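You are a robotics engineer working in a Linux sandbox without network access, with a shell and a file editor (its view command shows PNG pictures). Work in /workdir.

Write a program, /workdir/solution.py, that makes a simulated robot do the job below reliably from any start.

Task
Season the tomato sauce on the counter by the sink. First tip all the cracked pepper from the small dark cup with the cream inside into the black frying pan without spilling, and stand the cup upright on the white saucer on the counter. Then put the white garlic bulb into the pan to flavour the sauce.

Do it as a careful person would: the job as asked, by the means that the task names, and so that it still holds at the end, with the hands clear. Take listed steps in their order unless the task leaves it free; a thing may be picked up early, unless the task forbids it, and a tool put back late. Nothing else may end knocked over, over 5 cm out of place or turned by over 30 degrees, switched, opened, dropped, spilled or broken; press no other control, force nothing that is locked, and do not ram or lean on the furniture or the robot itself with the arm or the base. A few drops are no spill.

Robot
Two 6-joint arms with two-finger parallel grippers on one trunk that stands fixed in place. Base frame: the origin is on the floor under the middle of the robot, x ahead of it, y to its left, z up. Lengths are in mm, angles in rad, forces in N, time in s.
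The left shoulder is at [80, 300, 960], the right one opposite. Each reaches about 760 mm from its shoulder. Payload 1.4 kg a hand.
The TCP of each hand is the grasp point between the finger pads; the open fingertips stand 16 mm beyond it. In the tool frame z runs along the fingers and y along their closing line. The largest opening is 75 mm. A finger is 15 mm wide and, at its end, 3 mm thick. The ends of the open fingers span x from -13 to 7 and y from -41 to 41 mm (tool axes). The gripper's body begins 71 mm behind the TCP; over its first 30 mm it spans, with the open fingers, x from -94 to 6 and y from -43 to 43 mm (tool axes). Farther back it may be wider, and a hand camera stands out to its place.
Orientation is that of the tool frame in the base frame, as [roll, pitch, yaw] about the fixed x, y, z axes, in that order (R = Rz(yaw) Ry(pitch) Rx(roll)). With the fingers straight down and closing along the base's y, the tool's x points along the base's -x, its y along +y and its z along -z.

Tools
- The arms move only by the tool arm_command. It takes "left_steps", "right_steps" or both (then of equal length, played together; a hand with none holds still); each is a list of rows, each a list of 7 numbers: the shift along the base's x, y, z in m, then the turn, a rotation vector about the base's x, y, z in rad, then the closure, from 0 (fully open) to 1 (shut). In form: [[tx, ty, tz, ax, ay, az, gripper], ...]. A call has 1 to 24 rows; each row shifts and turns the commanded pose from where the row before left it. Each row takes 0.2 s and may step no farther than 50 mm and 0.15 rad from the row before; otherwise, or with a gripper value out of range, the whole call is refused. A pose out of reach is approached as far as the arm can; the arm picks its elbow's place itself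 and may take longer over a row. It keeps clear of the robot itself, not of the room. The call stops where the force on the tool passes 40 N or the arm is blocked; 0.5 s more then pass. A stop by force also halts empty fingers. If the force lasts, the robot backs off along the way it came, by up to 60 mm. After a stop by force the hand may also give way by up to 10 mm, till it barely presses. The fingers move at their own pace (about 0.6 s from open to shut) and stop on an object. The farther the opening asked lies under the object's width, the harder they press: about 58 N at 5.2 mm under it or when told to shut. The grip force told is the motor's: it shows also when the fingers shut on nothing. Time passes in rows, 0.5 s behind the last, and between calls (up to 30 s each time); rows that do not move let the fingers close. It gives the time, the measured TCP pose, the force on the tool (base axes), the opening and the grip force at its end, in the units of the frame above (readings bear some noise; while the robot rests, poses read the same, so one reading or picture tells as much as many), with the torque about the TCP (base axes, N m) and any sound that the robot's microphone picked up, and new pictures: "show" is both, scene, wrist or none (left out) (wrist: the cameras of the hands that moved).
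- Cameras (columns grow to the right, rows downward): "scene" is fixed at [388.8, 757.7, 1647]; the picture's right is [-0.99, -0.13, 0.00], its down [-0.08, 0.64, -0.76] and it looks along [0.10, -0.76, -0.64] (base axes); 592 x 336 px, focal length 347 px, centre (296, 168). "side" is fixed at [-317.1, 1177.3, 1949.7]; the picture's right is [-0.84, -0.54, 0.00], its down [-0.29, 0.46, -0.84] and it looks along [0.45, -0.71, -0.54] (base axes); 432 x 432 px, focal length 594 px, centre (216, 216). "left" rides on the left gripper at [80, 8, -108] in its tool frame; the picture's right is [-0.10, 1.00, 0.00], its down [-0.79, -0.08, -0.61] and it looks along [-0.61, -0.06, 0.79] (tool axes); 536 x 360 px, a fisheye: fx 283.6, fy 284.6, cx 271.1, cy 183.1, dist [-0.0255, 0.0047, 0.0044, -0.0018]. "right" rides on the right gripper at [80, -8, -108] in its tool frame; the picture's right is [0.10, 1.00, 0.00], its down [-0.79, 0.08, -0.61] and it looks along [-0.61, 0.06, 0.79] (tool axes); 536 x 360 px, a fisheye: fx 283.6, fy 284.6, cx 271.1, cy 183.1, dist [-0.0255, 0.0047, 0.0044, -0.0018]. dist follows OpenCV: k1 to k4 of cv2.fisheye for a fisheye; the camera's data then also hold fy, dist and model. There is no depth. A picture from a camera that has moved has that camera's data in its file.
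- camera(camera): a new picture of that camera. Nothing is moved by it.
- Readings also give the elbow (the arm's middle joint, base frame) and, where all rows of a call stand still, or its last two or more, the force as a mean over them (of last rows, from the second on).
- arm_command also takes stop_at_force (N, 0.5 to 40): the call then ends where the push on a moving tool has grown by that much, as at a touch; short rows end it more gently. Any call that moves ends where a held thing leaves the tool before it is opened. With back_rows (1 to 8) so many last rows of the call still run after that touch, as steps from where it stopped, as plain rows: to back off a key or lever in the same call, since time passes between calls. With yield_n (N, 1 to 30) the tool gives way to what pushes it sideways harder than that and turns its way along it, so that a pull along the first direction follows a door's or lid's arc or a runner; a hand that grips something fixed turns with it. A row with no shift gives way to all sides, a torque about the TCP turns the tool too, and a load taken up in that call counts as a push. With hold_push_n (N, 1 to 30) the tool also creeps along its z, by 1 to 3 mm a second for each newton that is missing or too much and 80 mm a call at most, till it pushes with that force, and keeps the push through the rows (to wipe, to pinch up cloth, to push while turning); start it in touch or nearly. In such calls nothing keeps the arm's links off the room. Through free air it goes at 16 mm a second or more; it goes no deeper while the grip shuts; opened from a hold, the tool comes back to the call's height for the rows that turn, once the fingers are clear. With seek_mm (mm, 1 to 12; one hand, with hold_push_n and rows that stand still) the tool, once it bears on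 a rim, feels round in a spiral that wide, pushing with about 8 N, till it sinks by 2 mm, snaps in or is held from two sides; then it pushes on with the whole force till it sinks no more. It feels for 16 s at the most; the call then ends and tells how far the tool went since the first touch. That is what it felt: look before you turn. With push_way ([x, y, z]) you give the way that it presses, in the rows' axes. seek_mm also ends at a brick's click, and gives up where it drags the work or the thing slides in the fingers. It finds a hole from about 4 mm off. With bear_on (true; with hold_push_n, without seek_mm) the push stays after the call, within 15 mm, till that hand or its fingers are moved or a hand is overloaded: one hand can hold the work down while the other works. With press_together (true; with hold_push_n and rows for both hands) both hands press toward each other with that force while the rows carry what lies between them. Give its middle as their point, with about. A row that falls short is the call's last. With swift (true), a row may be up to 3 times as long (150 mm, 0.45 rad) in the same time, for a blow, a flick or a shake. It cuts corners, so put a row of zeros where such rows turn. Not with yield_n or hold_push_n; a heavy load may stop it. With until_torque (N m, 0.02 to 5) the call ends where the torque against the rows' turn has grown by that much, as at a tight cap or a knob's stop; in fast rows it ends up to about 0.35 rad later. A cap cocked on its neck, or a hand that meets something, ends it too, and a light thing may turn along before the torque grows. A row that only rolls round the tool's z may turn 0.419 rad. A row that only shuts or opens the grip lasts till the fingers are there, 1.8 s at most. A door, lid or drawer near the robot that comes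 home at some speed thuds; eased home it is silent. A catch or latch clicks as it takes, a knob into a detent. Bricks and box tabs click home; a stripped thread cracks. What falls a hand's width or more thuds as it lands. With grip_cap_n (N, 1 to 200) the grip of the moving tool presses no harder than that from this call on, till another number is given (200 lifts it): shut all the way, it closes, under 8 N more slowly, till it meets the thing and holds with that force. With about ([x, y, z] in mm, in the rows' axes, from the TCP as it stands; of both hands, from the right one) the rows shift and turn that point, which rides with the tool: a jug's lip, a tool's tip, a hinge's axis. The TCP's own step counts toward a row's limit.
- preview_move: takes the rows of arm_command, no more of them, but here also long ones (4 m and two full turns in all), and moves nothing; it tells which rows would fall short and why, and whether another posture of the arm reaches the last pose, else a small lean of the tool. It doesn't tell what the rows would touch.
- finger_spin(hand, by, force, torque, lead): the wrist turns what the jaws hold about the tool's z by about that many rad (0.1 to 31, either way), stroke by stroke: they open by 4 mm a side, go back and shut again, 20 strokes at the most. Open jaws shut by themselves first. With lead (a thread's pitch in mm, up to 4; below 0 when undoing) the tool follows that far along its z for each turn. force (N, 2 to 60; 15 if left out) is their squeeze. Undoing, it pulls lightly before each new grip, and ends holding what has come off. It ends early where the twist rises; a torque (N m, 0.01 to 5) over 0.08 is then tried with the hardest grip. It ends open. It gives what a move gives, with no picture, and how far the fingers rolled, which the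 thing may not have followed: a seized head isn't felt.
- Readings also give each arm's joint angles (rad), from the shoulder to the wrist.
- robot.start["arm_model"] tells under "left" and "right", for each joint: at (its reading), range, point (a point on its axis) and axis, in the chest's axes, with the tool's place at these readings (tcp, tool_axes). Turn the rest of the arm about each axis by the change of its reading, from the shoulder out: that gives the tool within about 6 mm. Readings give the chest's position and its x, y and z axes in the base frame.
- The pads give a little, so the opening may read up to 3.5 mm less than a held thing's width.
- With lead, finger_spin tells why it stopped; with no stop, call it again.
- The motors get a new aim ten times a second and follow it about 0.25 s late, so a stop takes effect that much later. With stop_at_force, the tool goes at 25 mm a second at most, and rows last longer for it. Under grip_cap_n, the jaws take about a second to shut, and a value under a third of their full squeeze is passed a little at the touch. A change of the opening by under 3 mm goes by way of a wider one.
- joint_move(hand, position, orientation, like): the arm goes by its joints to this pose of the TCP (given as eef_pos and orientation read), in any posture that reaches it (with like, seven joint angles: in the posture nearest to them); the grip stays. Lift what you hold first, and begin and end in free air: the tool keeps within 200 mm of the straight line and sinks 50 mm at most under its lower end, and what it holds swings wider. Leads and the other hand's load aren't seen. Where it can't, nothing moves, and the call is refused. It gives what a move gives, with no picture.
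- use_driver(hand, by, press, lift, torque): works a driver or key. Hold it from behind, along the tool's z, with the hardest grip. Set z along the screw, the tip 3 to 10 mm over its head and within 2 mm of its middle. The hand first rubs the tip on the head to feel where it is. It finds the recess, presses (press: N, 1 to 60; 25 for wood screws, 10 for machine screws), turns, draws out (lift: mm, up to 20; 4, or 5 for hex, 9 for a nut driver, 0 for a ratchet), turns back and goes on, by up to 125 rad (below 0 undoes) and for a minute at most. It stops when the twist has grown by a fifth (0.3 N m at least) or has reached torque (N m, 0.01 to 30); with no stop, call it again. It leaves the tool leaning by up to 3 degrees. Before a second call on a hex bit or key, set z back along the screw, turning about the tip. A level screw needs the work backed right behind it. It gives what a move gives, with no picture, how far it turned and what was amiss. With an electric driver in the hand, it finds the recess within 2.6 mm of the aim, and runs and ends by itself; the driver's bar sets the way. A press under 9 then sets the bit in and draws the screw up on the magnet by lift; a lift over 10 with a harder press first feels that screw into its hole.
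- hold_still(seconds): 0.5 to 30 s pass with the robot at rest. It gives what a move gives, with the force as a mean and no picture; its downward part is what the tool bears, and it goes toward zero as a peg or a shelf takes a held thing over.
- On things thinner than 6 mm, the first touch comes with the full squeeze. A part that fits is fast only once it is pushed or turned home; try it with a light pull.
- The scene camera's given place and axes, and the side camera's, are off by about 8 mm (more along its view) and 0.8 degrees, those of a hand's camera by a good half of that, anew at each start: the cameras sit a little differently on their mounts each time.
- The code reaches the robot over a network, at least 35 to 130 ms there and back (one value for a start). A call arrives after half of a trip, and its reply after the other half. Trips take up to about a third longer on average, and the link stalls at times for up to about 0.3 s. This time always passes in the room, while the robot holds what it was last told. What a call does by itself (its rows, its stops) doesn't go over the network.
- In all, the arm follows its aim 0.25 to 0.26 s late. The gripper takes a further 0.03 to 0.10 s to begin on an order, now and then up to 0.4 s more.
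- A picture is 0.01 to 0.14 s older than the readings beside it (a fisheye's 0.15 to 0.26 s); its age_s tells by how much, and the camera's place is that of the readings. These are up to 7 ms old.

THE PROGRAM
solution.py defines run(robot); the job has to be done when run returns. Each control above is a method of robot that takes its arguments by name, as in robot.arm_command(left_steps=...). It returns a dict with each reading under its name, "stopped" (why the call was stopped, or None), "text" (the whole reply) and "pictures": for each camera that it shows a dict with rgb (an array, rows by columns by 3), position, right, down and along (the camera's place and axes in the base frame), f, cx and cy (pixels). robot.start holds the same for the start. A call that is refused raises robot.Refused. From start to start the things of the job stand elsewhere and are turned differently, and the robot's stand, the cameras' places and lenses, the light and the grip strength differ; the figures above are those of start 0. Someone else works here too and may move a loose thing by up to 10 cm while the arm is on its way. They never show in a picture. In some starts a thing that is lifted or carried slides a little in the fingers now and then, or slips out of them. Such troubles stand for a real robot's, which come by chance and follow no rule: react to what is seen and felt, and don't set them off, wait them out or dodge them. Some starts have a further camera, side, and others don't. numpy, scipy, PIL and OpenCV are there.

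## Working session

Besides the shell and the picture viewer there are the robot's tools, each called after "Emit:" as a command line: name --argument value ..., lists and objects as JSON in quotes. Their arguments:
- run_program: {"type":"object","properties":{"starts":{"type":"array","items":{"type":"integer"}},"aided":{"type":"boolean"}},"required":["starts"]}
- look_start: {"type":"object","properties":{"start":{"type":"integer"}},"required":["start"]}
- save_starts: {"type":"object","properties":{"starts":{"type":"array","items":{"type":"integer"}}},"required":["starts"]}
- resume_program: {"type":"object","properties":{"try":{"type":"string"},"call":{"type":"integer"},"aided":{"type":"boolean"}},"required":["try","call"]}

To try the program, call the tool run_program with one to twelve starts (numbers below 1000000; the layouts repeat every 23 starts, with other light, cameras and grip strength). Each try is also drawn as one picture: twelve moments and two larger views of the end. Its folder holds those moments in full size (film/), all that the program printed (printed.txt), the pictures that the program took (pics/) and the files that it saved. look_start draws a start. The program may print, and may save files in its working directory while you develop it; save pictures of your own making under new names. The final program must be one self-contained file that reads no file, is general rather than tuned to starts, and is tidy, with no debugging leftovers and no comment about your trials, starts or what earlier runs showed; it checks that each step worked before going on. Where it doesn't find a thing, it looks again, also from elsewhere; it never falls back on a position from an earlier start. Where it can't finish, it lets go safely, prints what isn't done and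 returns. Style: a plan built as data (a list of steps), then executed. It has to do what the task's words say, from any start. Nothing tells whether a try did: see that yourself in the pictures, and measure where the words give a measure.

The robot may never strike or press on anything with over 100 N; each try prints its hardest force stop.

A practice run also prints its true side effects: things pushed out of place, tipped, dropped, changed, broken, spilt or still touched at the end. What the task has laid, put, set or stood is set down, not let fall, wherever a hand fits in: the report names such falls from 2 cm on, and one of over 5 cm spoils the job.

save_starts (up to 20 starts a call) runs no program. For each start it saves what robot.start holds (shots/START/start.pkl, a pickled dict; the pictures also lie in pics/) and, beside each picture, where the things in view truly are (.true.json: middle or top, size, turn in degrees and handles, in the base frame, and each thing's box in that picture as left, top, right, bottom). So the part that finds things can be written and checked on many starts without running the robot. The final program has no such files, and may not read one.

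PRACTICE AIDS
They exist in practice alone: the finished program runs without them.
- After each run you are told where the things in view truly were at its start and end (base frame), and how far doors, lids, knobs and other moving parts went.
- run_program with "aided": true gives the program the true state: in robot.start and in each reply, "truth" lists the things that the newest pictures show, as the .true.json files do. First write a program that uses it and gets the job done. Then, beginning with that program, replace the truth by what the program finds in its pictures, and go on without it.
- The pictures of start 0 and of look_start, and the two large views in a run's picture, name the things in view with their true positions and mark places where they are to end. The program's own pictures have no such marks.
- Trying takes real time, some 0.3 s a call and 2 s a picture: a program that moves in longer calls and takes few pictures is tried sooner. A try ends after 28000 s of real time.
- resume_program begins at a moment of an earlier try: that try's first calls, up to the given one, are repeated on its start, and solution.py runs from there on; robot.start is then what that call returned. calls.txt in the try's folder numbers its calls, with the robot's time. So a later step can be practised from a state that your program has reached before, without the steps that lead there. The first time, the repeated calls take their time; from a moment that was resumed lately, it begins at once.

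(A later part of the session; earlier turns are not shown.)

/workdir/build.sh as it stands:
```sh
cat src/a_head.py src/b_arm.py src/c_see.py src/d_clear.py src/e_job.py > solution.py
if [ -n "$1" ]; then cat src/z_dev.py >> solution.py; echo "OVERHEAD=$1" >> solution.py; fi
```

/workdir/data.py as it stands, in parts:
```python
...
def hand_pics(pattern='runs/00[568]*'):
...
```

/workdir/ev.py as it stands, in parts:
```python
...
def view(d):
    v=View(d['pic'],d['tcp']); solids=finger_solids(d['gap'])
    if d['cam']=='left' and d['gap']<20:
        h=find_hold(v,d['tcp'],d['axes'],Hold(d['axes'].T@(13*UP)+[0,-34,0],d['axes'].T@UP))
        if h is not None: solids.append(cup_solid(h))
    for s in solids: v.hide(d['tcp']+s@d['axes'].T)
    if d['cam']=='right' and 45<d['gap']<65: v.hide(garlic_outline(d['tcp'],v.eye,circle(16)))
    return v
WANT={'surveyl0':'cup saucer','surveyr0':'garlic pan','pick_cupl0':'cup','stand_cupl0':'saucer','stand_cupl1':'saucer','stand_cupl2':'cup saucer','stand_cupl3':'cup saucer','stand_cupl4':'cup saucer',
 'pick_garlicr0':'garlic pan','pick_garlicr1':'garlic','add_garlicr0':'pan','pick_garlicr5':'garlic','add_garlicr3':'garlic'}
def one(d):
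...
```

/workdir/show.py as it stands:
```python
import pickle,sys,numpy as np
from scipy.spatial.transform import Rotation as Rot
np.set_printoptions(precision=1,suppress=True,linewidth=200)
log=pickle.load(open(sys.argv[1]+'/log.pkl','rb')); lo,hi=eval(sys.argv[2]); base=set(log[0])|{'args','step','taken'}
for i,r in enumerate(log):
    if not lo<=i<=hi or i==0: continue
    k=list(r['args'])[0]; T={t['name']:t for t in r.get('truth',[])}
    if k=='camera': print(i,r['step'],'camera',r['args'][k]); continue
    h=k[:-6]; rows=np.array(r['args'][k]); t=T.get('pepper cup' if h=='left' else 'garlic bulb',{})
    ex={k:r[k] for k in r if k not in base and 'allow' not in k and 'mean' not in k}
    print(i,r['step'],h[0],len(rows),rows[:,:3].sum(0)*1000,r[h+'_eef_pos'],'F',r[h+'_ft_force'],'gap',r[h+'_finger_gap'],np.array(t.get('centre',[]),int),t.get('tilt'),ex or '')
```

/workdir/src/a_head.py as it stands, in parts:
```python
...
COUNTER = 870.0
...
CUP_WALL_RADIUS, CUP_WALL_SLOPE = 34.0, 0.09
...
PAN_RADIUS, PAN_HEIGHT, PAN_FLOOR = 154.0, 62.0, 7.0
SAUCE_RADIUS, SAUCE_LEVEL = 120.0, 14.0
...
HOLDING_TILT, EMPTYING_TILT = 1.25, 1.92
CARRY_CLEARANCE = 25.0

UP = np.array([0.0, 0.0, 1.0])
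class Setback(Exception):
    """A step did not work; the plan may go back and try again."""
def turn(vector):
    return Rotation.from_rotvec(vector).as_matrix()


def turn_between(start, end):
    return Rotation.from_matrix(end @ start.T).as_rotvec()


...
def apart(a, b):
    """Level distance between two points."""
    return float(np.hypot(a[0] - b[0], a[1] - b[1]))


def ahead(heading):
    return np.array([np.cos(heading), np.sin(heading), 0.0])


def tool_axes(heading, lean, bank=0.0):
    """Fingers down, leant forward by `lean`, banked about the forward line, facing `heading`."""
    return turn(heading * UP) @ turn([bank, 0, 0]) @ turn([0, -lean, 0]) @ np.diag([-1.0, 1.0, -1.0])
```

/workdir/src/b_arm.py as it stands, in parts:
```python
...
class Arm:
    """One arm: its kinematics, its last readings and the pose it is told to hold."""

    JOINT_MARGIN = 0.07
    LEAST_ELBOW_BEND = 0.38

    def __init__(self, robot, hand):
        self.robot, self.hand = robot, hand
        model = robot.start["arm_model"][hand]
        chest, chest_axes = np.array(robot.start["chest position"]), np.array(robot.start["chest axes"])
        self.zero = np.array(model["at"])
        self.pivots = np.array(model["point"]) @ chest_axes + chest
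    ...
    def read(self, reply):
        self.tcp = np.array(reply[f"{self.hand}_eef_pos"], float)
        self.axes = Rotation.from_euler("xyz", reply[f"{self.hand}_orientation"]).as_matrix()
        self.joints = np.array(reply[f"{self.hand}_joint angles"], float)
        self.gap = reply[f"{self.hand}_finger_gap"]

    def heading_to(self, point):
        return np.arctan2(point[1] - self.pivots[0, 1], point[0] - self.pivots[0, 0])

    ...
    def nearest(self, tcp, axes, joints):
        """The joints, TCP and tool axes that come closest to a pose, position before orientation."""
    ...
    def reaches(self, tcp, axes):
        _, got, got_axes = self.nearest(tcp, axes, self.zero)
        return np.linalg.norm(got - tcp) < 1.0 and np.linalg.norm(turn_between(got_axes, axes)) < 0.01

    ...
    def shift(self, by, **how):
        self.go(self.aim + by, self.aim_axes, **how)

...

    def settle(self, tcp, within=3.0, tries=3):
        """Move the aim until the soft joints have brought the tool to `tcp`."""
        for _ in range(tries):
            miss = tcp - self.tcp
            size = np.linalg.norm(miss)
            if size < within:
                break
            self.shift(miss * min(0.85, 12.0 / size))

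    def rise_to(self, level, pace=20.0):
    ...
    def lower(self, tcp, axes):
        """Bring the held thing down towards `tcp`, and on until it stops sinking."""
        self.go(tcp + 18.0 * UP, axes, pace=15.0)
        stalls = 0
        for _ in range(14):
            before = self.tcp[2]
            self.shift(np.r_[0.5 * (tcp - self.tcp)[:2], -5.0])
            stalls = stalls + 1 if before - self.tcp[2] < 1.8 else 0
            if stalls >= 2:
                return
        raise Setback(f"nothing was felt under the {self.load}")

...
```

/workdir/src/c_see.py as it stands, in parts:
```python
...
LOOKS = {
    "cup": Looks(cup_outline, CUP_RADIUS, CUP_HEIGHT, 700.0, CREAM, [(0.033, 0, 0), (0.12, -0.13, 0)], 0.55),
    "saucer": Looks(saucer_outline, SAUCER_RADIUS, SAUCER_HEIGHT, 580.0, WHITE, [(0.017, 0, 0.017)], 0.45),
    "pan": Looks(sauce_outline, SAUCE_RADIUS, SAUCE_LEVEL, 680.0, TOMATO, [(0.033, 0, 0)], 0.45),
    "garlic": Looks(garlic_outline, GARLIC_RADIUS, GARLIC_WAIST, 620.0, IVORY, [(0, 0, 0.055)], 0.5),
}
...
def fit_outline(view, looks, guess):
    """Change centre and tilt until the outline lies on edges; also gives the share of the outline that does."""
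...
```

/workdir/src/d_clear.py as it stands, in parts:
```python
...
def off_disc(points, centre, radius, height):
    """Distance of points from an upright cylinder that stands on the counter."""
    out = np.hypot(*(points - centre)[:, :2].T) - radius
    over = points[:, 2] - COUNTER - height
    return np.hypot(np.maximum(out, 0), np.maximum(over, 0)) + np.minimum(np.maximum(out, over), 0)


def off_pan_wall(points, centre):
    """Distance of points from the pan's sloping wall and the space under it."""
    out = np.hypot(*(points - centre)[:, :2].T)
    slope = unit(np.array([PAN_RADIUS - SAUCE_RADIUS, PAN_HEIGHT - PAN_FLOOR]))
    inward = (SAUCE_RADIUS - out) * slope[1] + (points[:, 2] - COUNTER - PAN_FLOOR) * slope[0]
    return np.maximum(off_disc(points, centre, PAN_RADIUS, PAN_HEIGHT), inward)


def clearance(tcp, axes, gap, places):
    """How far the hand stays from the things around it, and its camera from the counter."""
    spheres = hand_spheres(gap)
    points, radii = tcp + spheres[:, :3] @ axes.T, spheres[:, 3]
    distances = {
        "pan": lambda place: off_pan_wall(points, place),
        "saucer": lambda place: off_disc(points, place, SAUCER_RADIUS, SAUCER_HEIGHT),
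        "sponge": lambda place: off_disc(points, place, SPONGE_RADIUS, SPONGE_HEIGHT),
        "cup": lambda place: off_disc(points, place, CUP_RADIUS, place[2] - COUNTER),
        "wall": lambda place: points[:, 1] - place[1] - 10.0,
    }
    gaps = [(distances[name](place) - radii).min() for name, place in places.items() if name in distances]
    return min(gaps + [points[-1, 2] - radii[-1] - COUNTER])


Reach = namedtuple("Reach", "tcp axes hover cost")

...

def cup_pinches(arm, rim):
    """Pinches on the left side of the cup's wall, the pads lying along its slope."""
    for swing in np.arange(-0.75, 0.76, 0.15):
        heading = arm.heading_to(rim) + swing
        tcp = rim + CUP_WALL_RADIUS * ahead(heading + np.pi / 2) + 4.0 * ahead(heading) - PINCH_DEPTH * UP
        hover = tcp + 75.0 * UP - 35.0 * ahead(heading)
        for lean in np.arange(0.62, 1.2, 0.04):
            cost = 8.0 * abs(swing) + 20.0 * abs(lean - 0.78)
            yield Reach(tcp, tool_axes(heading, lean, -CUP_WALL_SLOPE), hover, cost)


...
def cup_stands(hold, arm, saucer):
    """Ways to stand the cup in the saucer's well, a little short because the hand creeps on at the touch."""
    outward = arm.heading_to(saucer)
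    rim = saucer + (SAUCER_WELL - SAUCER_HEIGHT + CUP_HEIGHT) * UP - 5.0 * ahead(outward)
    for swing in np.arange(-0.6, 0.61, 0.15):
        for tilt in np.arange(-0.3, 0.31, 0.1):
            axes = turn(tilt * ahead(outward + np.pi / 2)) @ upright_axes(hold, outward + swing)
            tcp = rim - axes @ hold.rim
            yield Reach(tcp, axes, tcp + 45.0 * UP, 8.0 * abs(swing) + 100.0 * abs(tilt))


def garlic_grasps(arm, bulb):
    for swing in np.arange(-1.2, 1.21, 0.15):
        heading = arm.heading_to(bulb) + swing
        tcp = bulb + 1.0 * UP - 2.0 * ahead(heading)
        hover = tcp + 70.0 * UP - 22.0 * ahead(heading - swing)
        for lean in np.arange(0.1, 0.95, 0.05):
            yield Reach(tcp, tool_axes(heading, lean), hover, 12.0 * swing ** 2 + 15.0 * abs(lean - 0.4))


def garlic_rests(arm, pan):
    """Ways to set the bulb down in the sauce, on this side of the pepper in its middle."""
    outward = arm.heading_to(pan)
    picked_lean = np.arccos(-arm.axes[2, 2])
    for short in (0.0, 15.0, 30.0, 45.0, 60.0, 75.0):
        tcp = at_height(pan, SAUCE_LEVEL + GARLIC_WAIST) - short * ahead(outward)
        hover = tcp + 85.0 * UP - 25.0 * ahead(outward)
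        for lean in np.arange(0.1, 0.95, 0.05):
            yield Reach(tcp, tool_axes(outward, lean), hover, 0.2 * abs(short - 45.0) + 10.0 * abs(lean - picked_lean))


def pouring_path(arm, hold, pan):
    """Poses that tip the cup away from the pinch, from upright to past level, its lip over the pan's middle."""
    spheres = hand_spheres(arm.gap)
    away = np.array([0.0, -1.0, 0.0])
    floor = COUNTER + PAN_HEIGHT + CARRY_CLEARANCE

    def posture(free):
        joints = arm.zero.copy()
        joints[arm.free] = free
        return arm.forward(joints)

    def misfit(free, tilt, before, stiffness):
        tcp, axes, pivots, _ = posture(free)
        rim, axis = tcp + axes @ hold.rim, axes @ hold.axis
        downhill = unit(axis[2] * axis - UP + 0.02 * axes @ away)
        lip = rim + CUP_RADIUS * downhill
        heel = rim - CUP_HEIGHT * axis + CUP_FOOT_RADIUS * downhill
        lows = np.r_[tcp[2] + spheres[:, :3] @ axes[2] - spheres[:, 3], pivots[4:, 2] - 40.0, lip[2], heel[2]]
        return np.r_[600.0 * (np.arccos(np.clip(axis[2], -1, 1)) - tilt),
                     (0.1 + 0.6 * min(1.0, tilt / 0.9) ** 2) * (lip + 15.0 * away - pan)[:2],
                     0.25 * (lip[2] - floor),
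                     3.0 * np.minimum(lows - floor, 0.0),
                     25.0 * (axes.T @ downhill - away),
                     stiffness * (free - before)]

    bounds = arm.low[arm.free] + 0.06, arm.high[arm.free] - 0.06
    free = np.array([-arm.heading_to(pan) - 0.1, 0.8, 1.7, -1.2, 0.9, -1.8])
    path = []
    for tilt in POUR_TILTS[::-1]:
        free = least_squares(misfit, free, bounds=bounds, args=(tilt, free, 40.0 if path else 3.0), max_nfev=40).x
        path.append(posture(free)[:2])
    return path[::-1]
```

```bash
cd /workdir && python show.py runs/009_start16 33,39 | cut -c1-150; python - <<'E'
from ev import *
for d in hand_pics('runs/009_start1[56]'):
    if d['step']=='check_cup':
        v=view(d); print(d['id'],d['tcp'],v.eye,d['axes'].T@(v.eye-d['tcp']),np.degrees(np.arccos(-d['axes'][2,2])),d['P']['cup'])
        for dx in(0,15,30): 
            f=fit_outline(v,LOOKS['cup'],np.r_[d['P']['cup']+[dx,0,25],0,0]); print(f[0][:3]-d['P']['cup'],f[0][3:]*57,f[1])
E
python - <<'E'
import pickle
log=pickle.load(open('/workdir/runs/009_start21/log.pkl','rb'))
print([i for i,l in enumerate(log) if l.get('step')=='add_garlic'][::100])
E
python show.py runs/009_start21 50,80 | grep add_garlic | cut -c1-130 | sed 's/add_garlic//'
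```

```text
33 stand_cup l 1 [ 0.5 -0.3 -5. ] [553.6, 330.0, 937.7] F [-0.1, -0.6, 1.2] gap 6.7 [554 291 911] 5 
34 stand_cup l 1 [-0.6 -0.4 -5. ] [557.0, 329.9, 937.2] F [2.1, -0.2, 2.3] gap 6.7 [557 291 910] 4 
35 stand_cup l 1 [-2.3 -0.4 -5. ] [558.4, 329.2, 937.1] F [5.6, 0.7, 3.3] gap 6.7 [559 291 910] 3 
36 stand_cup l 5 [0. 0. 0.] [557.6, 328.3, 936.2] F [2.0, 0.0, 1.6] gap 31.6 [559 290 909] 0 
37 stand_cup l 5 [-5.3  0.1 74.3] [547.9, 327.1, 992.2] F [-1.9, 0.6, -4.6] gap 31.6 [559 290 909] 0 
38 check_cup l 11 [  8.7 -33.1  12.5] [605.0, 294.1, 1042.2] F [-6.6, -0.7, -5.5] gap 75.1 [559 290 909] 0 
39 check_cup camera left
009_start15:38 [ 422.  217. 1018.] [ 333.  248. 1114.] [  80.    9. -108.] 7.801319527166165 [412. 218. 934.]
[-1. -0. 19.] [2. 4.] 0.3382352941176471
[16. -2.  5.] [-0.  1.] 0.10294117647058823
[ 29. -11. -12.] [-0.  0.] 0.058823529411764705
009_start16:39 [ 605.  294. 1042.] [ 477.  303. 1080.] [  80.    7. -107.] 36.38283364746019 [559. 290. 934.]
[ 38.   7. -13.] [-0. -0.] 0.20512820512820512
[ 38.  11. -12.] [-0. -0.] 0.14634146341463414
[ 73. -16. -14.] [ 0. -0.] 0.0
[47]
50  r 1 [ 2.3 -0.1 -5. ] [588.1, -79.8, 941.4] F [-5.7, -1.7, -1.2] gap 53.3 [596 -71 954] 1 
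51  r 1 [ 0.6 -0.5 -5. ] [589.7, -80.4, 937.9] F [1.4, -0.4, 2.6] gap 53.3 [598 -72 951] 1 
52  r 1 [-0.2 -0.2 -5. ] [588.2, -81.6, 929.0] F [3.8, 1.7, 1.8] gap 53.3 [597 -73 942] 1 
53  r 1 [ 0.6  0.4 -5. ] [588.8, -81.2, 925.9] F [0.0, 0.9, 0.6] gap 53.3 [597 -72 939] 1 
54  r 1 [ 0.3  0.2 -5. ] [589.4, -81.3, 922.3] F [-0.2, 0.0, 1.3] gap 53.3 [598 -72 935] 1 
55  r 1 [-0.   0.2 -5. ] [590.2, -80.4, 917.3] F [0.1, -0.1, 1.6] gap 53.3 [599 -72 931] 1 
56  r 1 [-0.4 -0.2 -5. ] [589.3, -81.1, 912.5] F [0.2, -0.1, 1.3] gap 53.3 [598 -72 925] 1 
57  r 1 [ 0.   0.1 -5. ] [590.4, -80.9, 907.3] F [-0.1, 1.9, 1.1] gap 53.3 [599 -72 920] 1 
58  r 1 [-0.5  0.  -5. ] [589.4, -80.7, 901.4] F [2.0, 0.5, 1.7] gap 53.3 [598 -72 914] 1 
59  r 1 [-0.  -0.1 -5. ] [590.9, -80.4, 899.2] F [-5.8, -1.5, 1.6] gap 53.3 [599 -72 913] 1 
60  r 1 [-0.8 -0.2 -5. ] [591.3, -79.9, 894.4] F [4.7, 1.3, 1.9] gap 53.3 [600 -72 908] 1 
61  r 1 [-1.  -0.5 -5. ] [592.9, -79.6, 891.2] F [2.5, 0.9, 3.0] gap 53.3 [601 -71 905] 2 
62  r 1 [-1.8 -0.6 -5. ] [596.0, -78.7, 889.4] F [4.3, 1.4, 2.5] gap 53.5 [604 -70 904] 3 
63  r 1 [-3.3 -1.1 -5. ] [595.6, -78.2, 888.7] F [6.3, 3.1, 3.8] gap 53.5 [604 -70 903] 4 
64  r 6 [ -0.   -0.  116.3] [584.9, -83.9, 989.4] F [5.7, 2.8, 2.1] gap 53.3 [ 593  -75 1002] 1 
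65  r 1 [-0.  -0.  15.6] [584.3, -83.5, 1004.8] F [2.0, 0.9, 1.4] gap 53.3 [ 592  -75 1017] 1 
66  r 5 [-18.9  -6.4 -12.8] [561.3, -92.1, 974.3] F [0.6, 0.2, -1.9] gap 53.3 [571 -85 986] 3 
67  camera right
68  r 5 [ 26.8  12.9 -63.9] [587.6, -79.6, 925.5] F [0.1, -1.1, -0.1] gap 53.3 [597 -74 938] 1 
69  r 1 [ 2.5  1.5 -5. ] [591.2, -78.1, 920.4] F [-9.5, -4.1, -2.8] gap 53.3 [601 -72 933] 1 
70  r 1 [ 0.7  0.7 -5. ] [595.1, -75.6, 922.5] F [-5.4, -2.8, -0.1] gap 53.3 [605 -70 936] 1 
71  r 1 [-1.2 -0.5 -5. ] [592.8, -77.1, 913.6] F [1.6, 1.0, 1.9] gap 53.3 [602 -71 926] 1 
72  r 1 [-0.1  0.2 -5. ] [593.4, -76.4, 910.1] F [1.3, 0.6, 1.7] gap 53.3 [603 -70 923] 1 
73  r 1 [-0.4 -0.1 -5. ] [591.7, -77.0, 902.6] F [3.5, 1.3, 1.7] gap 53.3 [601 -71 915] 1 
74  r 1 [ 0.5  0.2 -5. ] [593.4, -76.7, 901.6] F [6.5, 2.5, 2.4] gap 53.3 [603 -70 915] 1 
75  r 1 [-0.4  0.  -5. ] [593.2, -76.1, 897.9] F [3.1, 0.6, 2.0] gap 53.3 [603 -70 911] 1 
76  r 1 [-0.3 -0.3 -5. ] [594.0, -75.8, 894.1] F [-5.4, -2.6, 1.2] gap 53.3 [603 -70 907] 1 
77  r 1 [-0.7 -0.4 -5. ] [596.4, -74.8, 891.5] F [4.3, 2.0, 3.3] gap 53.3 [606 -69 905] 2 
78  r 1 [-1.9 -0.9 -5. ] [599.8, -73.7, 890.1] F [5.6, 1.6, 3.2] gap 53.3 [609 -67 904] 3 
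79  r 1 [-3.6 -1.5 -5. ] [600.2, -73.3, 888.7] F [4.9, 2.1, 3.8] gap 53.3 [609 -67 904] 4 
80  r 5 [0. 0. 0.] [596.3, -74.5, 883.4] F [3.5, 0.7, 2.3] gap 74.9 [602 -69 907] 1 
```

```bash
cd /workdir && python - <<'E'
import pickle,numpy as np,glob
from scipy.spatial.transform import Rotation as Rot
np.set_printoptions(precision=3,suppress=True,linewidth=200)
log=pickle.load(open('/workdir/runs/009_start16/log.pkl','rb'))
print(np.array(log[38]['args']['left_steps']))
for i in(37,38,40): l=log[i]; print(i,l['time_s'],l['left_eef_pos'],l['left_orientation'],l['left_joint angles'],l['stopped'],np.array(l['args']['left_steps'])[:,:3].sum(0))
print([x for x in log[38]['text'].split('\n') if not x.startswith(('left_','right_','chest'))])
print(log[0]['arm_model']['left']['range'])
E
```

```text
[[ 0.002 -0.006  0.002  0.027  0.101 -0.004  0.   ]
 [ 0.001 -0.003  0.001  0.013  0.05  -0.002  0.   ]
 [ 0.001 -0.003  0.001  0.013  0.05  -0.002  0.   ]
 [ 0.001 -0.003  0.001  0.013  0.05  -0.002  0.   ]
 [ 0.001 -0.003  0.001  0.013  0.05  -0.002  0.   ]
 [ 0.001 -0.003  0.001  0.014  0.019  0.     0.   ]
 [ 0.001 -0.003  0.001  0.014  0.019  0.     0.   ]
 [ 0.001 -0.006  0.002  0.026 -0.008  0.     0.   ]
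 [-0.    -0.005  0.002  0.025 -0.004 -0.003  0.   ]
 [ 0.     0.     0.     0.     0.     0.     0.   ]
 [ 0.     0.     0.     0.     0.     0.     0.   ]]
37 56.8 [547.9, 327.1, 992.2] [-2.95, 0.7, -3.046] [-0.126, 0.377, 0.0, 1.445, 0.623, 1.36, -0.023] None [-0.005  0.     0.074]
38 59.6 [605.0, 294.1, 1042.2] [-3.141, 0.635, 3.126] [0.01, 0.895, 0.0, 0.342, 1.269, 1.567, -0.005] None [ 0.009 -0.033  0.013]
40 62.7 [337.4, 249.9, 1093.7] [-3.141, 0.431, 2.944] [0.176, -0.101, 0.0, 1.471, 1.34, 1.562, -0.019] None [-0.216 -0.045  0.076]
['time_s: 59.6', "left joints allow a turn about the tool's z of: [2.094, -2.094]"]
[[-2.58309, 3.01942], [-1.53589, 2.05949], [0.0, 0.0], [0.03491, 3.05433], [-1.53589, 1.53589], [0.03491, 3.10669], [-2.05949, 2.05949]]
```

```bash
cd /workdir && cat > aims.py <<'E'
import pickle,numpy as np,glob,sys,types
exec(open('src/a_head.py').read()+open('src/b_arm.py').read())
np.set_printoptions(precision=2,suppress=True,linewidth=200)
for r in sorted(glob.glob('runs/'+sys.argv[1])):
    log=pickle.load(open(r+'/log.pkl','rb')); rob=types.SimpleNamespace(start=log[0]); A={h:Arm(rob,h) for h in('left','right')}; n=0
    for i,l in enumerate(log[1:],1):
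        k=list(l['args'])[0]
        if k=='camera': continue
        a=A[k[:-6]]; a.read(l)
        for row in l['args'][k]: a.aim=a.aim+1000*np.array(row[:3]); a.aim_axes=turn(row[3:6])@a.aim_axes
        e=a.tcp-a.aim; t=np.linalg.norm(turn_between(a.axes,a.aim_axes)); short='out of reach' in l['text']
        if (np.linalg.norm(e)>float(sys.argv[2]) or t>0.13 or short or (len(sys.argv)>3 and l['step']==sys.argv[3])) and n<3: n+=1; print(r[7:8]+'_'+r[14:],i,l['step'],a.aim.astype(int),e.astype(int),'%.2f'%t,a.nearest(a.aim,a.aim_axes,a.joints)[0][[1,3,4]],a.joints[[1,3,4]],'SHORT'*short)
        if l['stopped'] or short: a.aim,a.aim_axes=a.tcp,a.axes
E
python aims.py '009*' 32 check_cup
```

```text
9_11 47 check_cup [ 521  344 1014] [10  1  2] 0.05 [0.78 0.59 1.47] [0.77 0.6  1.42] 
9_12 82 check_cup [ 466  222 1014] [-2  0  1] 0.01 [0.61 0.87 1.47] [0.58 0.91 1.44] 
9_13 38 check_cup [ 469  337 1014] [0 1 3] 0.01 [0.6  0.88 1.47] [0.59 0.88 1.47] 
9_13 46 pick_garlic [ 512 -274  870] [24 24 22] 0.14 [0.56 1.54 0.66] [0.55 1.51 0.59] 
9_13 47 pick_garlic [ 504 -283  867] [30 32 24] 0.17 [0.54 1.59 0.63] [0.52 1.56 0.54] 
9_14 39 check_cup [ 420  269 1014] [-2  0  1] 0.01 [0.44 1.13 1.45] [0.42 1.15 1.44] 
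9_15 37 check_cup [ 422  216 1014] [0 0 2] 0.01 [0.48 1.07 1.47] [0.47 1.08 1.46] 
9_16 38 check_cup [ 556  294 1013] [48  0 28] 0.24 [0.9  0.38 1.47] [0.9  0.34 1.27] 
9_17 23 pour [ 633 -124 1039] [  0   1 -33] 0.08 [ 0.89  1.06 -0.25] [ 0.92  1.06 -0.21] 
9_17 40 check_cup [ 485  217 1014] [ 1  0 -1] 0.01 [0.67 0.76 1.47] [0.67 0.78 1.45] 
9_18 36 check_cup [ 454  196 1014] [-1  1  1] 0.01 [0.59 0.9  1.47] [0.58 0.92 1.46] 
9_19 35 check_cup [ 464  154 1014] [1 0 3] 0.02 [0.66 0.78 1.47] [0.65 0.79 1.45] 
9_20 47 check_cup [ 461  348 1014] [0 0 2] 0.02 [0.58 0.92 1.47] [0.56 0.93 1.45] 
9_21 37 check_cup [ 504  321 1014] [ 0 -1  3] 0.01 [0.71 0.7  1.47] [0.7  0.7  1.46] 
9_22 34 check_cup [ 470  240 1014] [0 0 3] 0.01 [0.61 0.86 1.47] [0.6  0.87 1.46] 
```

```bash
cd /workdir && python - <<'E'
s=open('src/b_arm.py').read()
s=s.replace('JOINT_MARGIN = 0.07','JOINT_MARGIN = 0.14')
s=s.replace('''        for _ in range(14):''','''        for _ in range(18):''').replace('''            if stalls >= 2:''','''            if stalls >= (2 if self.tcp[2] < tcp[2] + 12.0 else 3):''')
s=s.replace('''    def settle(self, tcp, within=3.0, tries=3):
        """Move the aim until the soft joints have brought the tool to `tcp`."""
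        for _ in range(tries):
            miss = tcp - self.tcp
            size = np.linalg.norm(miss)
            if size < within:
                break
            self.shift(miss * min(0.85, 12.0 / size))
''','''    def settle(self, tcp):
        """Move the aim until the soft joints have brought the tool to `tcp`; gives how far off it still is."""
        for _ in range(3):
            miss = tcp - self.tcp
            size = np.linalg.norm(miss)
            if size < 3.0 or np.linalg.norm(self.aim - self.tcp) > 22.0:
                break
            self.shift(miss * min(0.85, 10.0 / size))
        return np.linalg.norm(tcp - self.tcp)

    def ease(self):
        """Take the aim back over the tool, so that it no longer presses sideways on anything."""
        if apart(self.aim, self.tcp) > 8.0:
            self.shift((self.tcp - self.aim) * [1.0, 1.0, 0.0])
''')
open('src/b_arm.py','w').write(s)

s=open('src/d_clear.py').read()
s=s.replace('arm.low[arm.free] + 0.06, arm.high[arm.free] - 0.06','arm.low[arm.free], arm.high[arm.free]')
s=s.replace('''def off_pan_wall(points, centre):
    """Distance of points from the pan's sloping wall and the space under it."""
    out = np.hypot(*(points - centre)[:, :2].T)
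''','''def off_pan(points, centre, inside):
    """Distance of points from the pan; for a hand that works inside it, from its sloping wall."""
    if not inside:
        return off_disc(points, centre, PAN_RADIUS, PAN_HEIGHT)
    out = np.hypot(*(points - centre)[:, :2].T)
''').replace('off_pan_wall(points, place)','off_pan(points, place, apart(tcp, place) < SAUCE_RADIUS)').replace('place[1] - 10.0','place[1] - 4.0')
i=s.index('Reach = namedtuple'); j=s.index('def cup_pinches')
s=s[:i]+'''# A pose to work in, the pose above it from which to look first, and how little it is liked.
Reach = namedtuple("Reach", "tcp axes hover hover_axes cost")


def best_reach(arm, options, gap, places):
    """The option that the arm can take with the most room, less its own cost."""
    def merit(pair):
        room, option = pair
        return min(room, 20.0) + 3.0 * min(room, 6.0) - option.cost

    rooms = [(clearance(option.tcp, option.axes, gap, places), option) for option in options]
    for room, option in sorted(rooms, key=merit, reverse=True):
        if room > -12.0 and arm.reaches(option.tcp, option.axes) and arm.reaches(option.hover, option.hover_axes):
            return option
    raise Setback(f"the {arm.hand} hand cannot reach there")


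'''+s[j:]
s=s.replace('''            yield Reach(tcp, tool_axes(heading, lean, -CUP_WALL_SLOPE), hover, cost)''','''            axes = tool_axes(heading, lean, -CUP_WALL_SLOPE)
            yield Reach(tcp, axes, hover, axes, cost)''')
s=s.replace('''yield Reach(tcp, axes, tcp + 45.0 * UP, 8.0''','''yield Reach(tcp, axes, tcp + 50.0 * UP - 25.0 * ahead(outward), axes, 8.0''')
i=s.index('def garlic_grasps'); j=s.index('def garlic_rests')
s=s[:i]+'''def garlic_grasps(wall, arm, bulb):
    """Grasps round the bulb's waist; beside the pan or the wall, only a turned or banked hand has room."""
    outward = arm.heading_to(bulb)
    hover = bulb + 75.0 * UP - 25.0 * ahead(outward)
    if wall is not None:
        hover[1] = max(hover[1], wall[1] + 95.0)
    for swing, lean, bank in product(np.arange(-1.8, 1.21, 0.15), np.arange(0.1, 0.95, 0.07), np.arange(-2, 3) * 0.12):
        axes = tool_axes(outward + swing, lean, bank)
        tcp = bulb + UP + axes @ [2.0, 0.0, -30.0 * abs(bank)]
        hover_axes = tool_axes(outward + np.clip(swing, -0.15, 0.3), max(lean, 0.45))
        yield Reach(tcp, axes, hover, hover_axes, 7.0 * abs(swing) + 15.0 * abs(lean - 0.42) + 35.0 * abs(bank))


'''+s[j:]
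s=s.replace('''            yield Reach(tcp, tool_axes(outward, lean), hover, 0.2''','''            axes = tool_axes(outward, lean)
            yield Reach(tcp, axes, hover, axes, 0.2''')
s=s.replace('''    floor = COUNTER + PAN_HEIGHT + CARRY_CLEARANCE

''','''
''').replace('''        tcp, axes, pivots, _ = posture(free)
''','''        floor = COUNTER + PAN_HEIGHT + np.interp(tilt, [0.4, HOLDING_TILT], [CARRY_CLEARANCE, POUR_CLEARANCE])
        tcp, axes, pivots, _ = posture(free)
''')
open('src/d_clear.py','w').write(s)
s=open('src/a_head.py').read().replace('CARRY_CLEARANCE = 25.0','CARRY_CLEARANCE, POUR_CLEARANCE = 45.0, 25.0'); open('src/a_head.py','w').write(s)
E
sh build.sh; cat > t8.py <<'E'
import pickle,types,time,numpy as np, solution as S
from scipy.spatial.transform import Rotation as Rot
st=pickle.load(open('shots/0/start.pkl','rb')); arm=S.Arm(types.SimpleNamespace(start=st),'right')
for x in(450,540,630):
  for D,W,a in[(211,100,0),(211,150,0),(211,72,0),(190,100,0),(178,100,0),(168,100,0),(168,143,0),(161,150,0),(168,140,.5),(168,140,-.5),(250,60,0),(268,43,0)]:
    g=np.array([x,-260,891.]); P={'pan':g+D*np.array([np.sin(a),np.cos(a),0]),'wall':g-[0,W,0]}; t=time.time()
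    try:
        o=S.best_reach(arm,S.garlic_grasps(P['wall'],arm,g),75,P); e=Rot.from_matrix(o.axes@np.diag([-1,1,-1])).as_euler('ZXY',degrees=True)
        print(f'D{D}W{W}a{a}: h%.0f b%.0f l%.0f'%(e[0],e[1],-e[2]),'c%.0f'%S.clearance(o.tcp,o.axes,75,P),end=' | ')
    except S.Setback: print(f'D{D}W{W} none',end=' | ')
  print(round(time.time()-t,1))
E
python t8.py
```

```text
D211W100a0: h-63 b0 l22 c14 | D211W150a0: h49 b0 l30 c18 | D211W72a0: h6 b0 l26 c4 | D190W100a0: h-89 b0 l22 c14 | D178W100a0: h-89 b-0 l18 c9 | D168W100a0: h-89 b-0 l18 c2 | D168W143a0: h-89 b0 l6 c7 | D161W150a0: h-89 b0 l6 c0 | D168W140a0.5: h57 b-14 l22 c3 | D168W140a-0.5: h-63 b0 l6 c7 | D250W60a0: h-11 b-14 l30 c14 | D268W43a0: h-46 b-14 l46 c4 | 0.1
D211W100a0: h5 b7 l26 c9 | D211W150a0: h56 b0 l22 c19 | D211W72a0: h5 b0 l26 c4 | D190W100a0: h-81 b0 l18 c12 | D178W100a0: h-90 b7 l18 c9 | D168W100a0: h-90 b7 l18 c0 | D168W143a0: h-90 b0 l6 c8 | D161W150a0: h-90 b0 l6 c1 | D168W140a0.5: h65 b-14 l22 c4 | D168W140a-0.5: h-64 b0 l6 c6 | D250W60a0: h-4 b-14 l26 c12 | D268W43a0: h-47 b-14 l46 c4 | 0.1
D211W100a0: h4 b7 l30 c10 | D211W150a0: h47 b0 l34 c19 | D211W72a0: h4 b0 l30 c4 | D190W100a0: h-73 b14 l30 c-0 | D178W100a0: h-65 b14 l30 c-8 | D168W100a0: h-73 b14 l30 c-9 | D168W143a0: h-73 b14 l30 c-9 | D161W150 none | D168W140a0.5: h56 b-14 l30 c2 | D168W140a-0.5: h-48 b14 l30 c-8 | D250W60a0: h-13 b-14 l34 c15 | D268W43a0: h-48 b-7 l50 c1 | 0.1
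```

```bash
cd /workdir && ls && wc -l src/* && cat src/a_head.py src/b_arm.py
```

```text
aims.py
build.sh
crop.py
data.py
dbg.py
ev.py
ex.py
exlib.py
fake.py
kin.py
log.pkl
misses.py
mkexp.py
mont.py
moves.py
pick.py
pics
pinch.py
pourplan.py
runs
seen.py
shots
show.py
solution.py
src
src_v1
start0
t1.py
t2.py
t3.py
t4.py
t5.py
t6.py
t7.py
t8.py
tab.py
top.py
v
vis.py
x_pour.py
   77 src/a_head.py
  170 src/b_arm.py
  255 src/c_see.py
  151 src/d_clear.py
  283 src/e_job.py
  501 src/stage1_solution.py
   32 src/z_dev.py
   32 src/z_stage1.py
 1501 total
"""Season the sauce: tip the pepper into the pan, stand the cup on the saucer, add the garlic.

The left hand pinches the cup's wall (the cup is wider than the jaws open), the right
hand takes the garlic. Lengths are in mm and angles in rad, in the base frame.
"""
from collections import namedtuple
from contextlib import suppress
from copy import copy
from functools import partial
from itertools import product

import cv2
import numpy as np
from scipy.ndimage import map_coordinates
from scipy.optimize import least_squares
from scipy.spatial.transform import Rotation

COUNTER = 870.0
CUP_RADIUS, CUP_FOOT_RADIUS, CUP_HEIGHT, CUP_DEPTH = 38.5, 30.0, 51.0, 45.0
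CUP_WALL_RADIUS, CUP_WALL_SLOPE = 34.0, 0.09
SAUCER_RADIUS, SAUCER_HEIGHT, SAUCER_WELL = 88.0, 25.0, 14.0
PAN_RADIUS, PAN_HEIGHT, PAN_FLOOR = 154.0, 62.0, 7.0
SAUCE_RADIUS, SAUCE_LEVEL = 120.0, 14.0
GARLIC_RADIUS, GARLIC_WAIST = 27.5, 21.0
SPONGE_RADIUS, SPONGE_HEIGHT = 52.0, 32.0

FULL_GAP = 75.0
PINCH_GAP, PINCH_DEPTH = 40.0, 16.0
POUR_TILTS = np.linspace(0.1, 2.15, 14)
HOLDING_TILT, EMPTYING_TILT = 1.25, 1.92
CARRY_CLEARANCE, POUR_CLEARANCE = 45.0, 25.0

UP = np.array([0.0, 0.0, 1.0])


class Setback(Exception):
    """A step did not work; the plan may go back and try again."""


def turn(vector):
    return Rotation.from_rotvec(vector).as_matrix()


def turn_between(start, end):
    return Rotation.from_matrix(end @ start.T).as_rotvec()


def turn_onto(start, end):
    """The smallest turn that takes one unit vector to another."""
    axis = np.cross(start, end)
    size = np.linalg.norm(axis) + 1e-12
    return turn(axis / size * np.arctan2(size, start @ end))


def unit(vector):
    return vector / np.linalg.norm(vector, axis=-1, keepdims=True)


def at_height(point, height):
    """The point over `point` that lies `height` above the counter."""
    return np.array([point[0], point[1], COUNTER + height])


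def apart(a, b):
    """Level distance between two points."""
    return float(np.hypot(a[0] - b[0], a[1] - b[1]))


def ahead(heading):
    return np.array([np.cos(heading), np.sin(heading), 0.0])


def tool_axes(heading, lean, bank=0.0):
    """Fingers down, leant forward by `lean`, banked about the forward line, facing `heading`."""
    return turn(heading * UP) @ turn([bank, 0, 0]) @ turn([0, -lean, 0]) @ np.diag([-1.0, 1.0, -1.0])


# ---------------------------------------------------------------- arms

class Arm:
    """One arm: its kinematics, its last readings and the pose it is told to hold."""

    JOINT_MARGIN = 0.14
    LEAST_ELBOW_BEND = 0.38

    def __init__(self, robot, hand):
        self.robot, self.hand = robot, hand
        model = robot.start["arm_model"][hand]
        chest, chest_axes = np.array(robot.start["chest position"]), np.array(robot.start["chest axes"])
        self.zero = np.array(model["at"])
        self.pivots = np.array(model["point"]) @ chest_axes + chest
        self.joint_axes = np.array(model["axis"]) @ chest_axes
        self.zero_tcp = np.array(model["tcp"]) @ chest_axes + chest
        self.zero_axes = (np.array(model["tool_axes"]) @ chest_axes).T
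        limits = np.array(model["range"])
        self.free = limits[:, 1] > limits[:, 0]
        self.low = limits[:, 0] + self.JOINT_MARGIN * self.free
        self.high = limits[:, 1] - self.JOINT_MARGIN * self.free
        self.low[3] = self.LEAST_ELBOW_BEND
        self.read(robot.start)
        self.aim, self.aim_axes = self.tcp, self.axes
        self.closure = 0.0
        self.load = None

    def read(self, reply):
        self.tcp = np.array(reply[f"{self.hand}_eef_pos"], float)
        self.axes = Rotation.from_euler("xyz", reply[f"{self.hand}_orientation"]).as_matrix()
        self.joints = np.array(reply[f"{self.hand}_joint angles"], float)
        self.gap = reply[f"{self.hand}_finger_gap"]

    def heading_to(self, point):
        return np.arctan2(point[1] - self.pivots[0, 1], point[0] - self.pivots[0, 0])

    def forward(self, joints):
        """TCP, tool axes, and a point on and the direction of each joint's axis."""
        axes, shift = np.eye(3), np.zeros(3)
        pivots, directions = [], []
        turns = turn(self.joint_axes * (joints - self.zero)[:, None])
        for pivot, direction, own in zip(self.pivots, self.joint_axes, turns):
            pivots.append(axes @ pivot + shift)
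            directions.append(axes @ direction)
            shift = shift + axes @ (pivot - own @ pivot)
            axes = axes @ own
        return axes @ self.zero_tcp + shift, axes @ self.zero_axes, np.array(pivots), np.array(directions)

    def nearest(self, tcp, axes, joints):
        """The joints, TCP and tool axes that come closest to a pose, position before orientation."""
        lever = 40.0
        joints = np.clip(joints, self.low, self.high)
        for _ in range(40):
            now, now_axes, pivots, directions = self.forward(joints)
            error = np.r_[tcp - now, lever * turn_between(now_axes, axes)]
            jacobian = np.vstack([np.cross(directions, now - pivots).T, lever * directions.T])
            for _ in range(3):
                step = np.linalg.solve(jacobian.T @ jacobian + 30.0 * np.eye(7), jacobian.T @ error)
                stuck = ((joints <= self.low) & (step < 0)) | ((joints >= self.high) & (step > 0))
                if not stuck.any():
                    break
                jacobian[:, stuck] = 0.0
            size = np.abs(step).max()
            if size < 2e-4:
                break
            joints = np.clip(joints + step * min(1.0, 0.3 / size), self.low, self.high)
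        return (joints, *self.forward(joints)[:2])

    def reaches(self, tcp, axes):
        _, got, got_axes = self.nearest(tcp, axes, self.zero)
        return np.linalg.norm(got - tcp) < 1.0 and np.linalg.norm(turn_between(got_axes, axes)) < 0.01

    def send(self, rows):
        """Play rows; raise a Setback if the arm is stopped or loses what it holds."""
        for first in range(0, len(rows), 24):
            part = np.array(rows[first:first + 24], float)
            steps = [[*(row[:3] / 1000.0).tolist(), *row[3:].tolist(), self.closure] for row in part]
            reply = self.robot.arm_command(**{f"{self.hand}_steps": steps})
            self.read(reply)
            for row in part:
                self.aim, self.aim_axes = self.aim + row[:3], turn(row[3:]) @ self.aim_axes
            fell_short = "out of reach" in reply["text"]
            wanted = self.aim
            if reply["stopped"] or fell_short:
                self.aim, self.aim_axes = self.tcp, self.axes
            if self.load and (self.gap < 1.5 or "left the tool" in (reply["stopped"] or "")):
                lost, self.load = self.load, None
                raise Setback(f"the {lost} slipped out of the fingers")
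            if reply["stopped"]:
                raise Setback(f"the {self.hand} arm was stopped: {reply['stopped']}")
            if fell_short and np.linalg.norm(wanted - self.tcp) > 35.0:
                raise Setback(f"the {self.hand} arm fell short of its aim")

    def follow(self, poses, pace=35.0, turn_pace=0.12, rest=0):
        """Go through poses in rows of at most `pace` mm and `turn_pace` rad, keeping within reach."""
        rows, joints = [], self.joints
        start, start_axes = last, last_axes = self.aim, self.aim_axes
        for end, end_axes in poses:
            swing = turn_between(start_axes, end_axes)
            count = int(max(np.linalg.norm(end - start) / pace, np.linalg.norm(swing) / turn_pace)) + 1
            for share in np.arange(1, count + 1) / count:
                wanted = start + share * (end - start), turn(share * swing) @ start_axes
                before, (joints, tcp, axes) = joints, self.nearest(*wanted, joints)
                row = np.r_[tcp - last, turn_between(last_axes, axes)]
                pieces = 1 + int(max(np.linalg.norm(row[:3]) / 48.0, np.linalg.norm(row[3:]) / 0.145,
                                     np.abs(joints - before).max() / 0.2))
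                rows += [row / pieces] * pieces
                last, last_axes = tcp, axes
            start, start_axes = end, end_axes
        self.send(rows + [np.zeros(6)] * rest)

    def go(self, tcp, axes, **how):
        self.follow([(tcp, axes)], **how)

    def shift(self, by, **how):
        self.go(self.aim + by, self.aim_axes, **how)

    def travel(self, tcp, axes):
        """Go to a pose and come to rest there, coming down late so that a load clears what lies between."""
        over = self.aim + 0.8 * (tcp - self.aim)
        over[2] = max(tcp[2], min(self.aim[2], tcp[2] + 50.0))
        self.follow([(over, axes), (tcp, axes)], pace=28.0 if self.load else 35.0, rest=2)

    def settle(self, tcp):
        """Move the aim until the soft joints have brought the tool to `tcp`; gives how far off it still is."""
        for _ in range(3):
            miss = tcp - self.tcp
            size = np.linalg.norm(miss)
            if size < 3.0 or np.linalg.norm(self.aim - self.tcp) > 22.0:
                break
            self.shift(miss * min(0.85, 10.0 / size))
        return np.linalg.norm(tcp - self.tcp)

    def ease(self):
        """Take the aim back over the tool, so that it no longer presses sideways on anything."""
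        if apart(self.aim, self.tcp) > 8.0:
            self.shift((self.tcp - self.aim) * [1.0, 1.0, 0.0])

    def rise_to(self, level, pace=20.0):
        """Go straight up until the TCP reads at least `level`."""
        for _ in range(3):
            if self.tcp[2] >= level - 3.0:
                break
            self.shift((level + 5.0 - self.tcp[2]) * UP, pace=pace)

    def lower(self, tcp, axes):
        """Bring the held thing down towards `tcp`, and on until it stops sinking."""
        self.go(tcp + 18.0 * UP, axes, pace=15.0)
        stalls = 0
        for _ in range(18):
            before = self.tcp[2]
            self.shift(np.r_[0.5 * (tcp - self.tcp)[:2], -5.0])
            stalls = stalls + 1 if before - self.tcp[2] < 1.8 else 0
            if stalls >= (2 if self.tcp[2] < tcp[2] + 12.0 else 3):
                return
        raise Setback(f"nothing was felt under the {self.load}")

    def set_gap(self, gap):
        """Ask for an opening; the fingers go there during the next move."""
        self.closure = float(max(0.0, 1.0 - gap / FULL_GAP))
        self.load = None

    def grip(self, gap):
        self.set_gap(gap)
        self.wait(5)

    def wait(self, rows):
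        self.send([np.zeros(6)] * rows)
```

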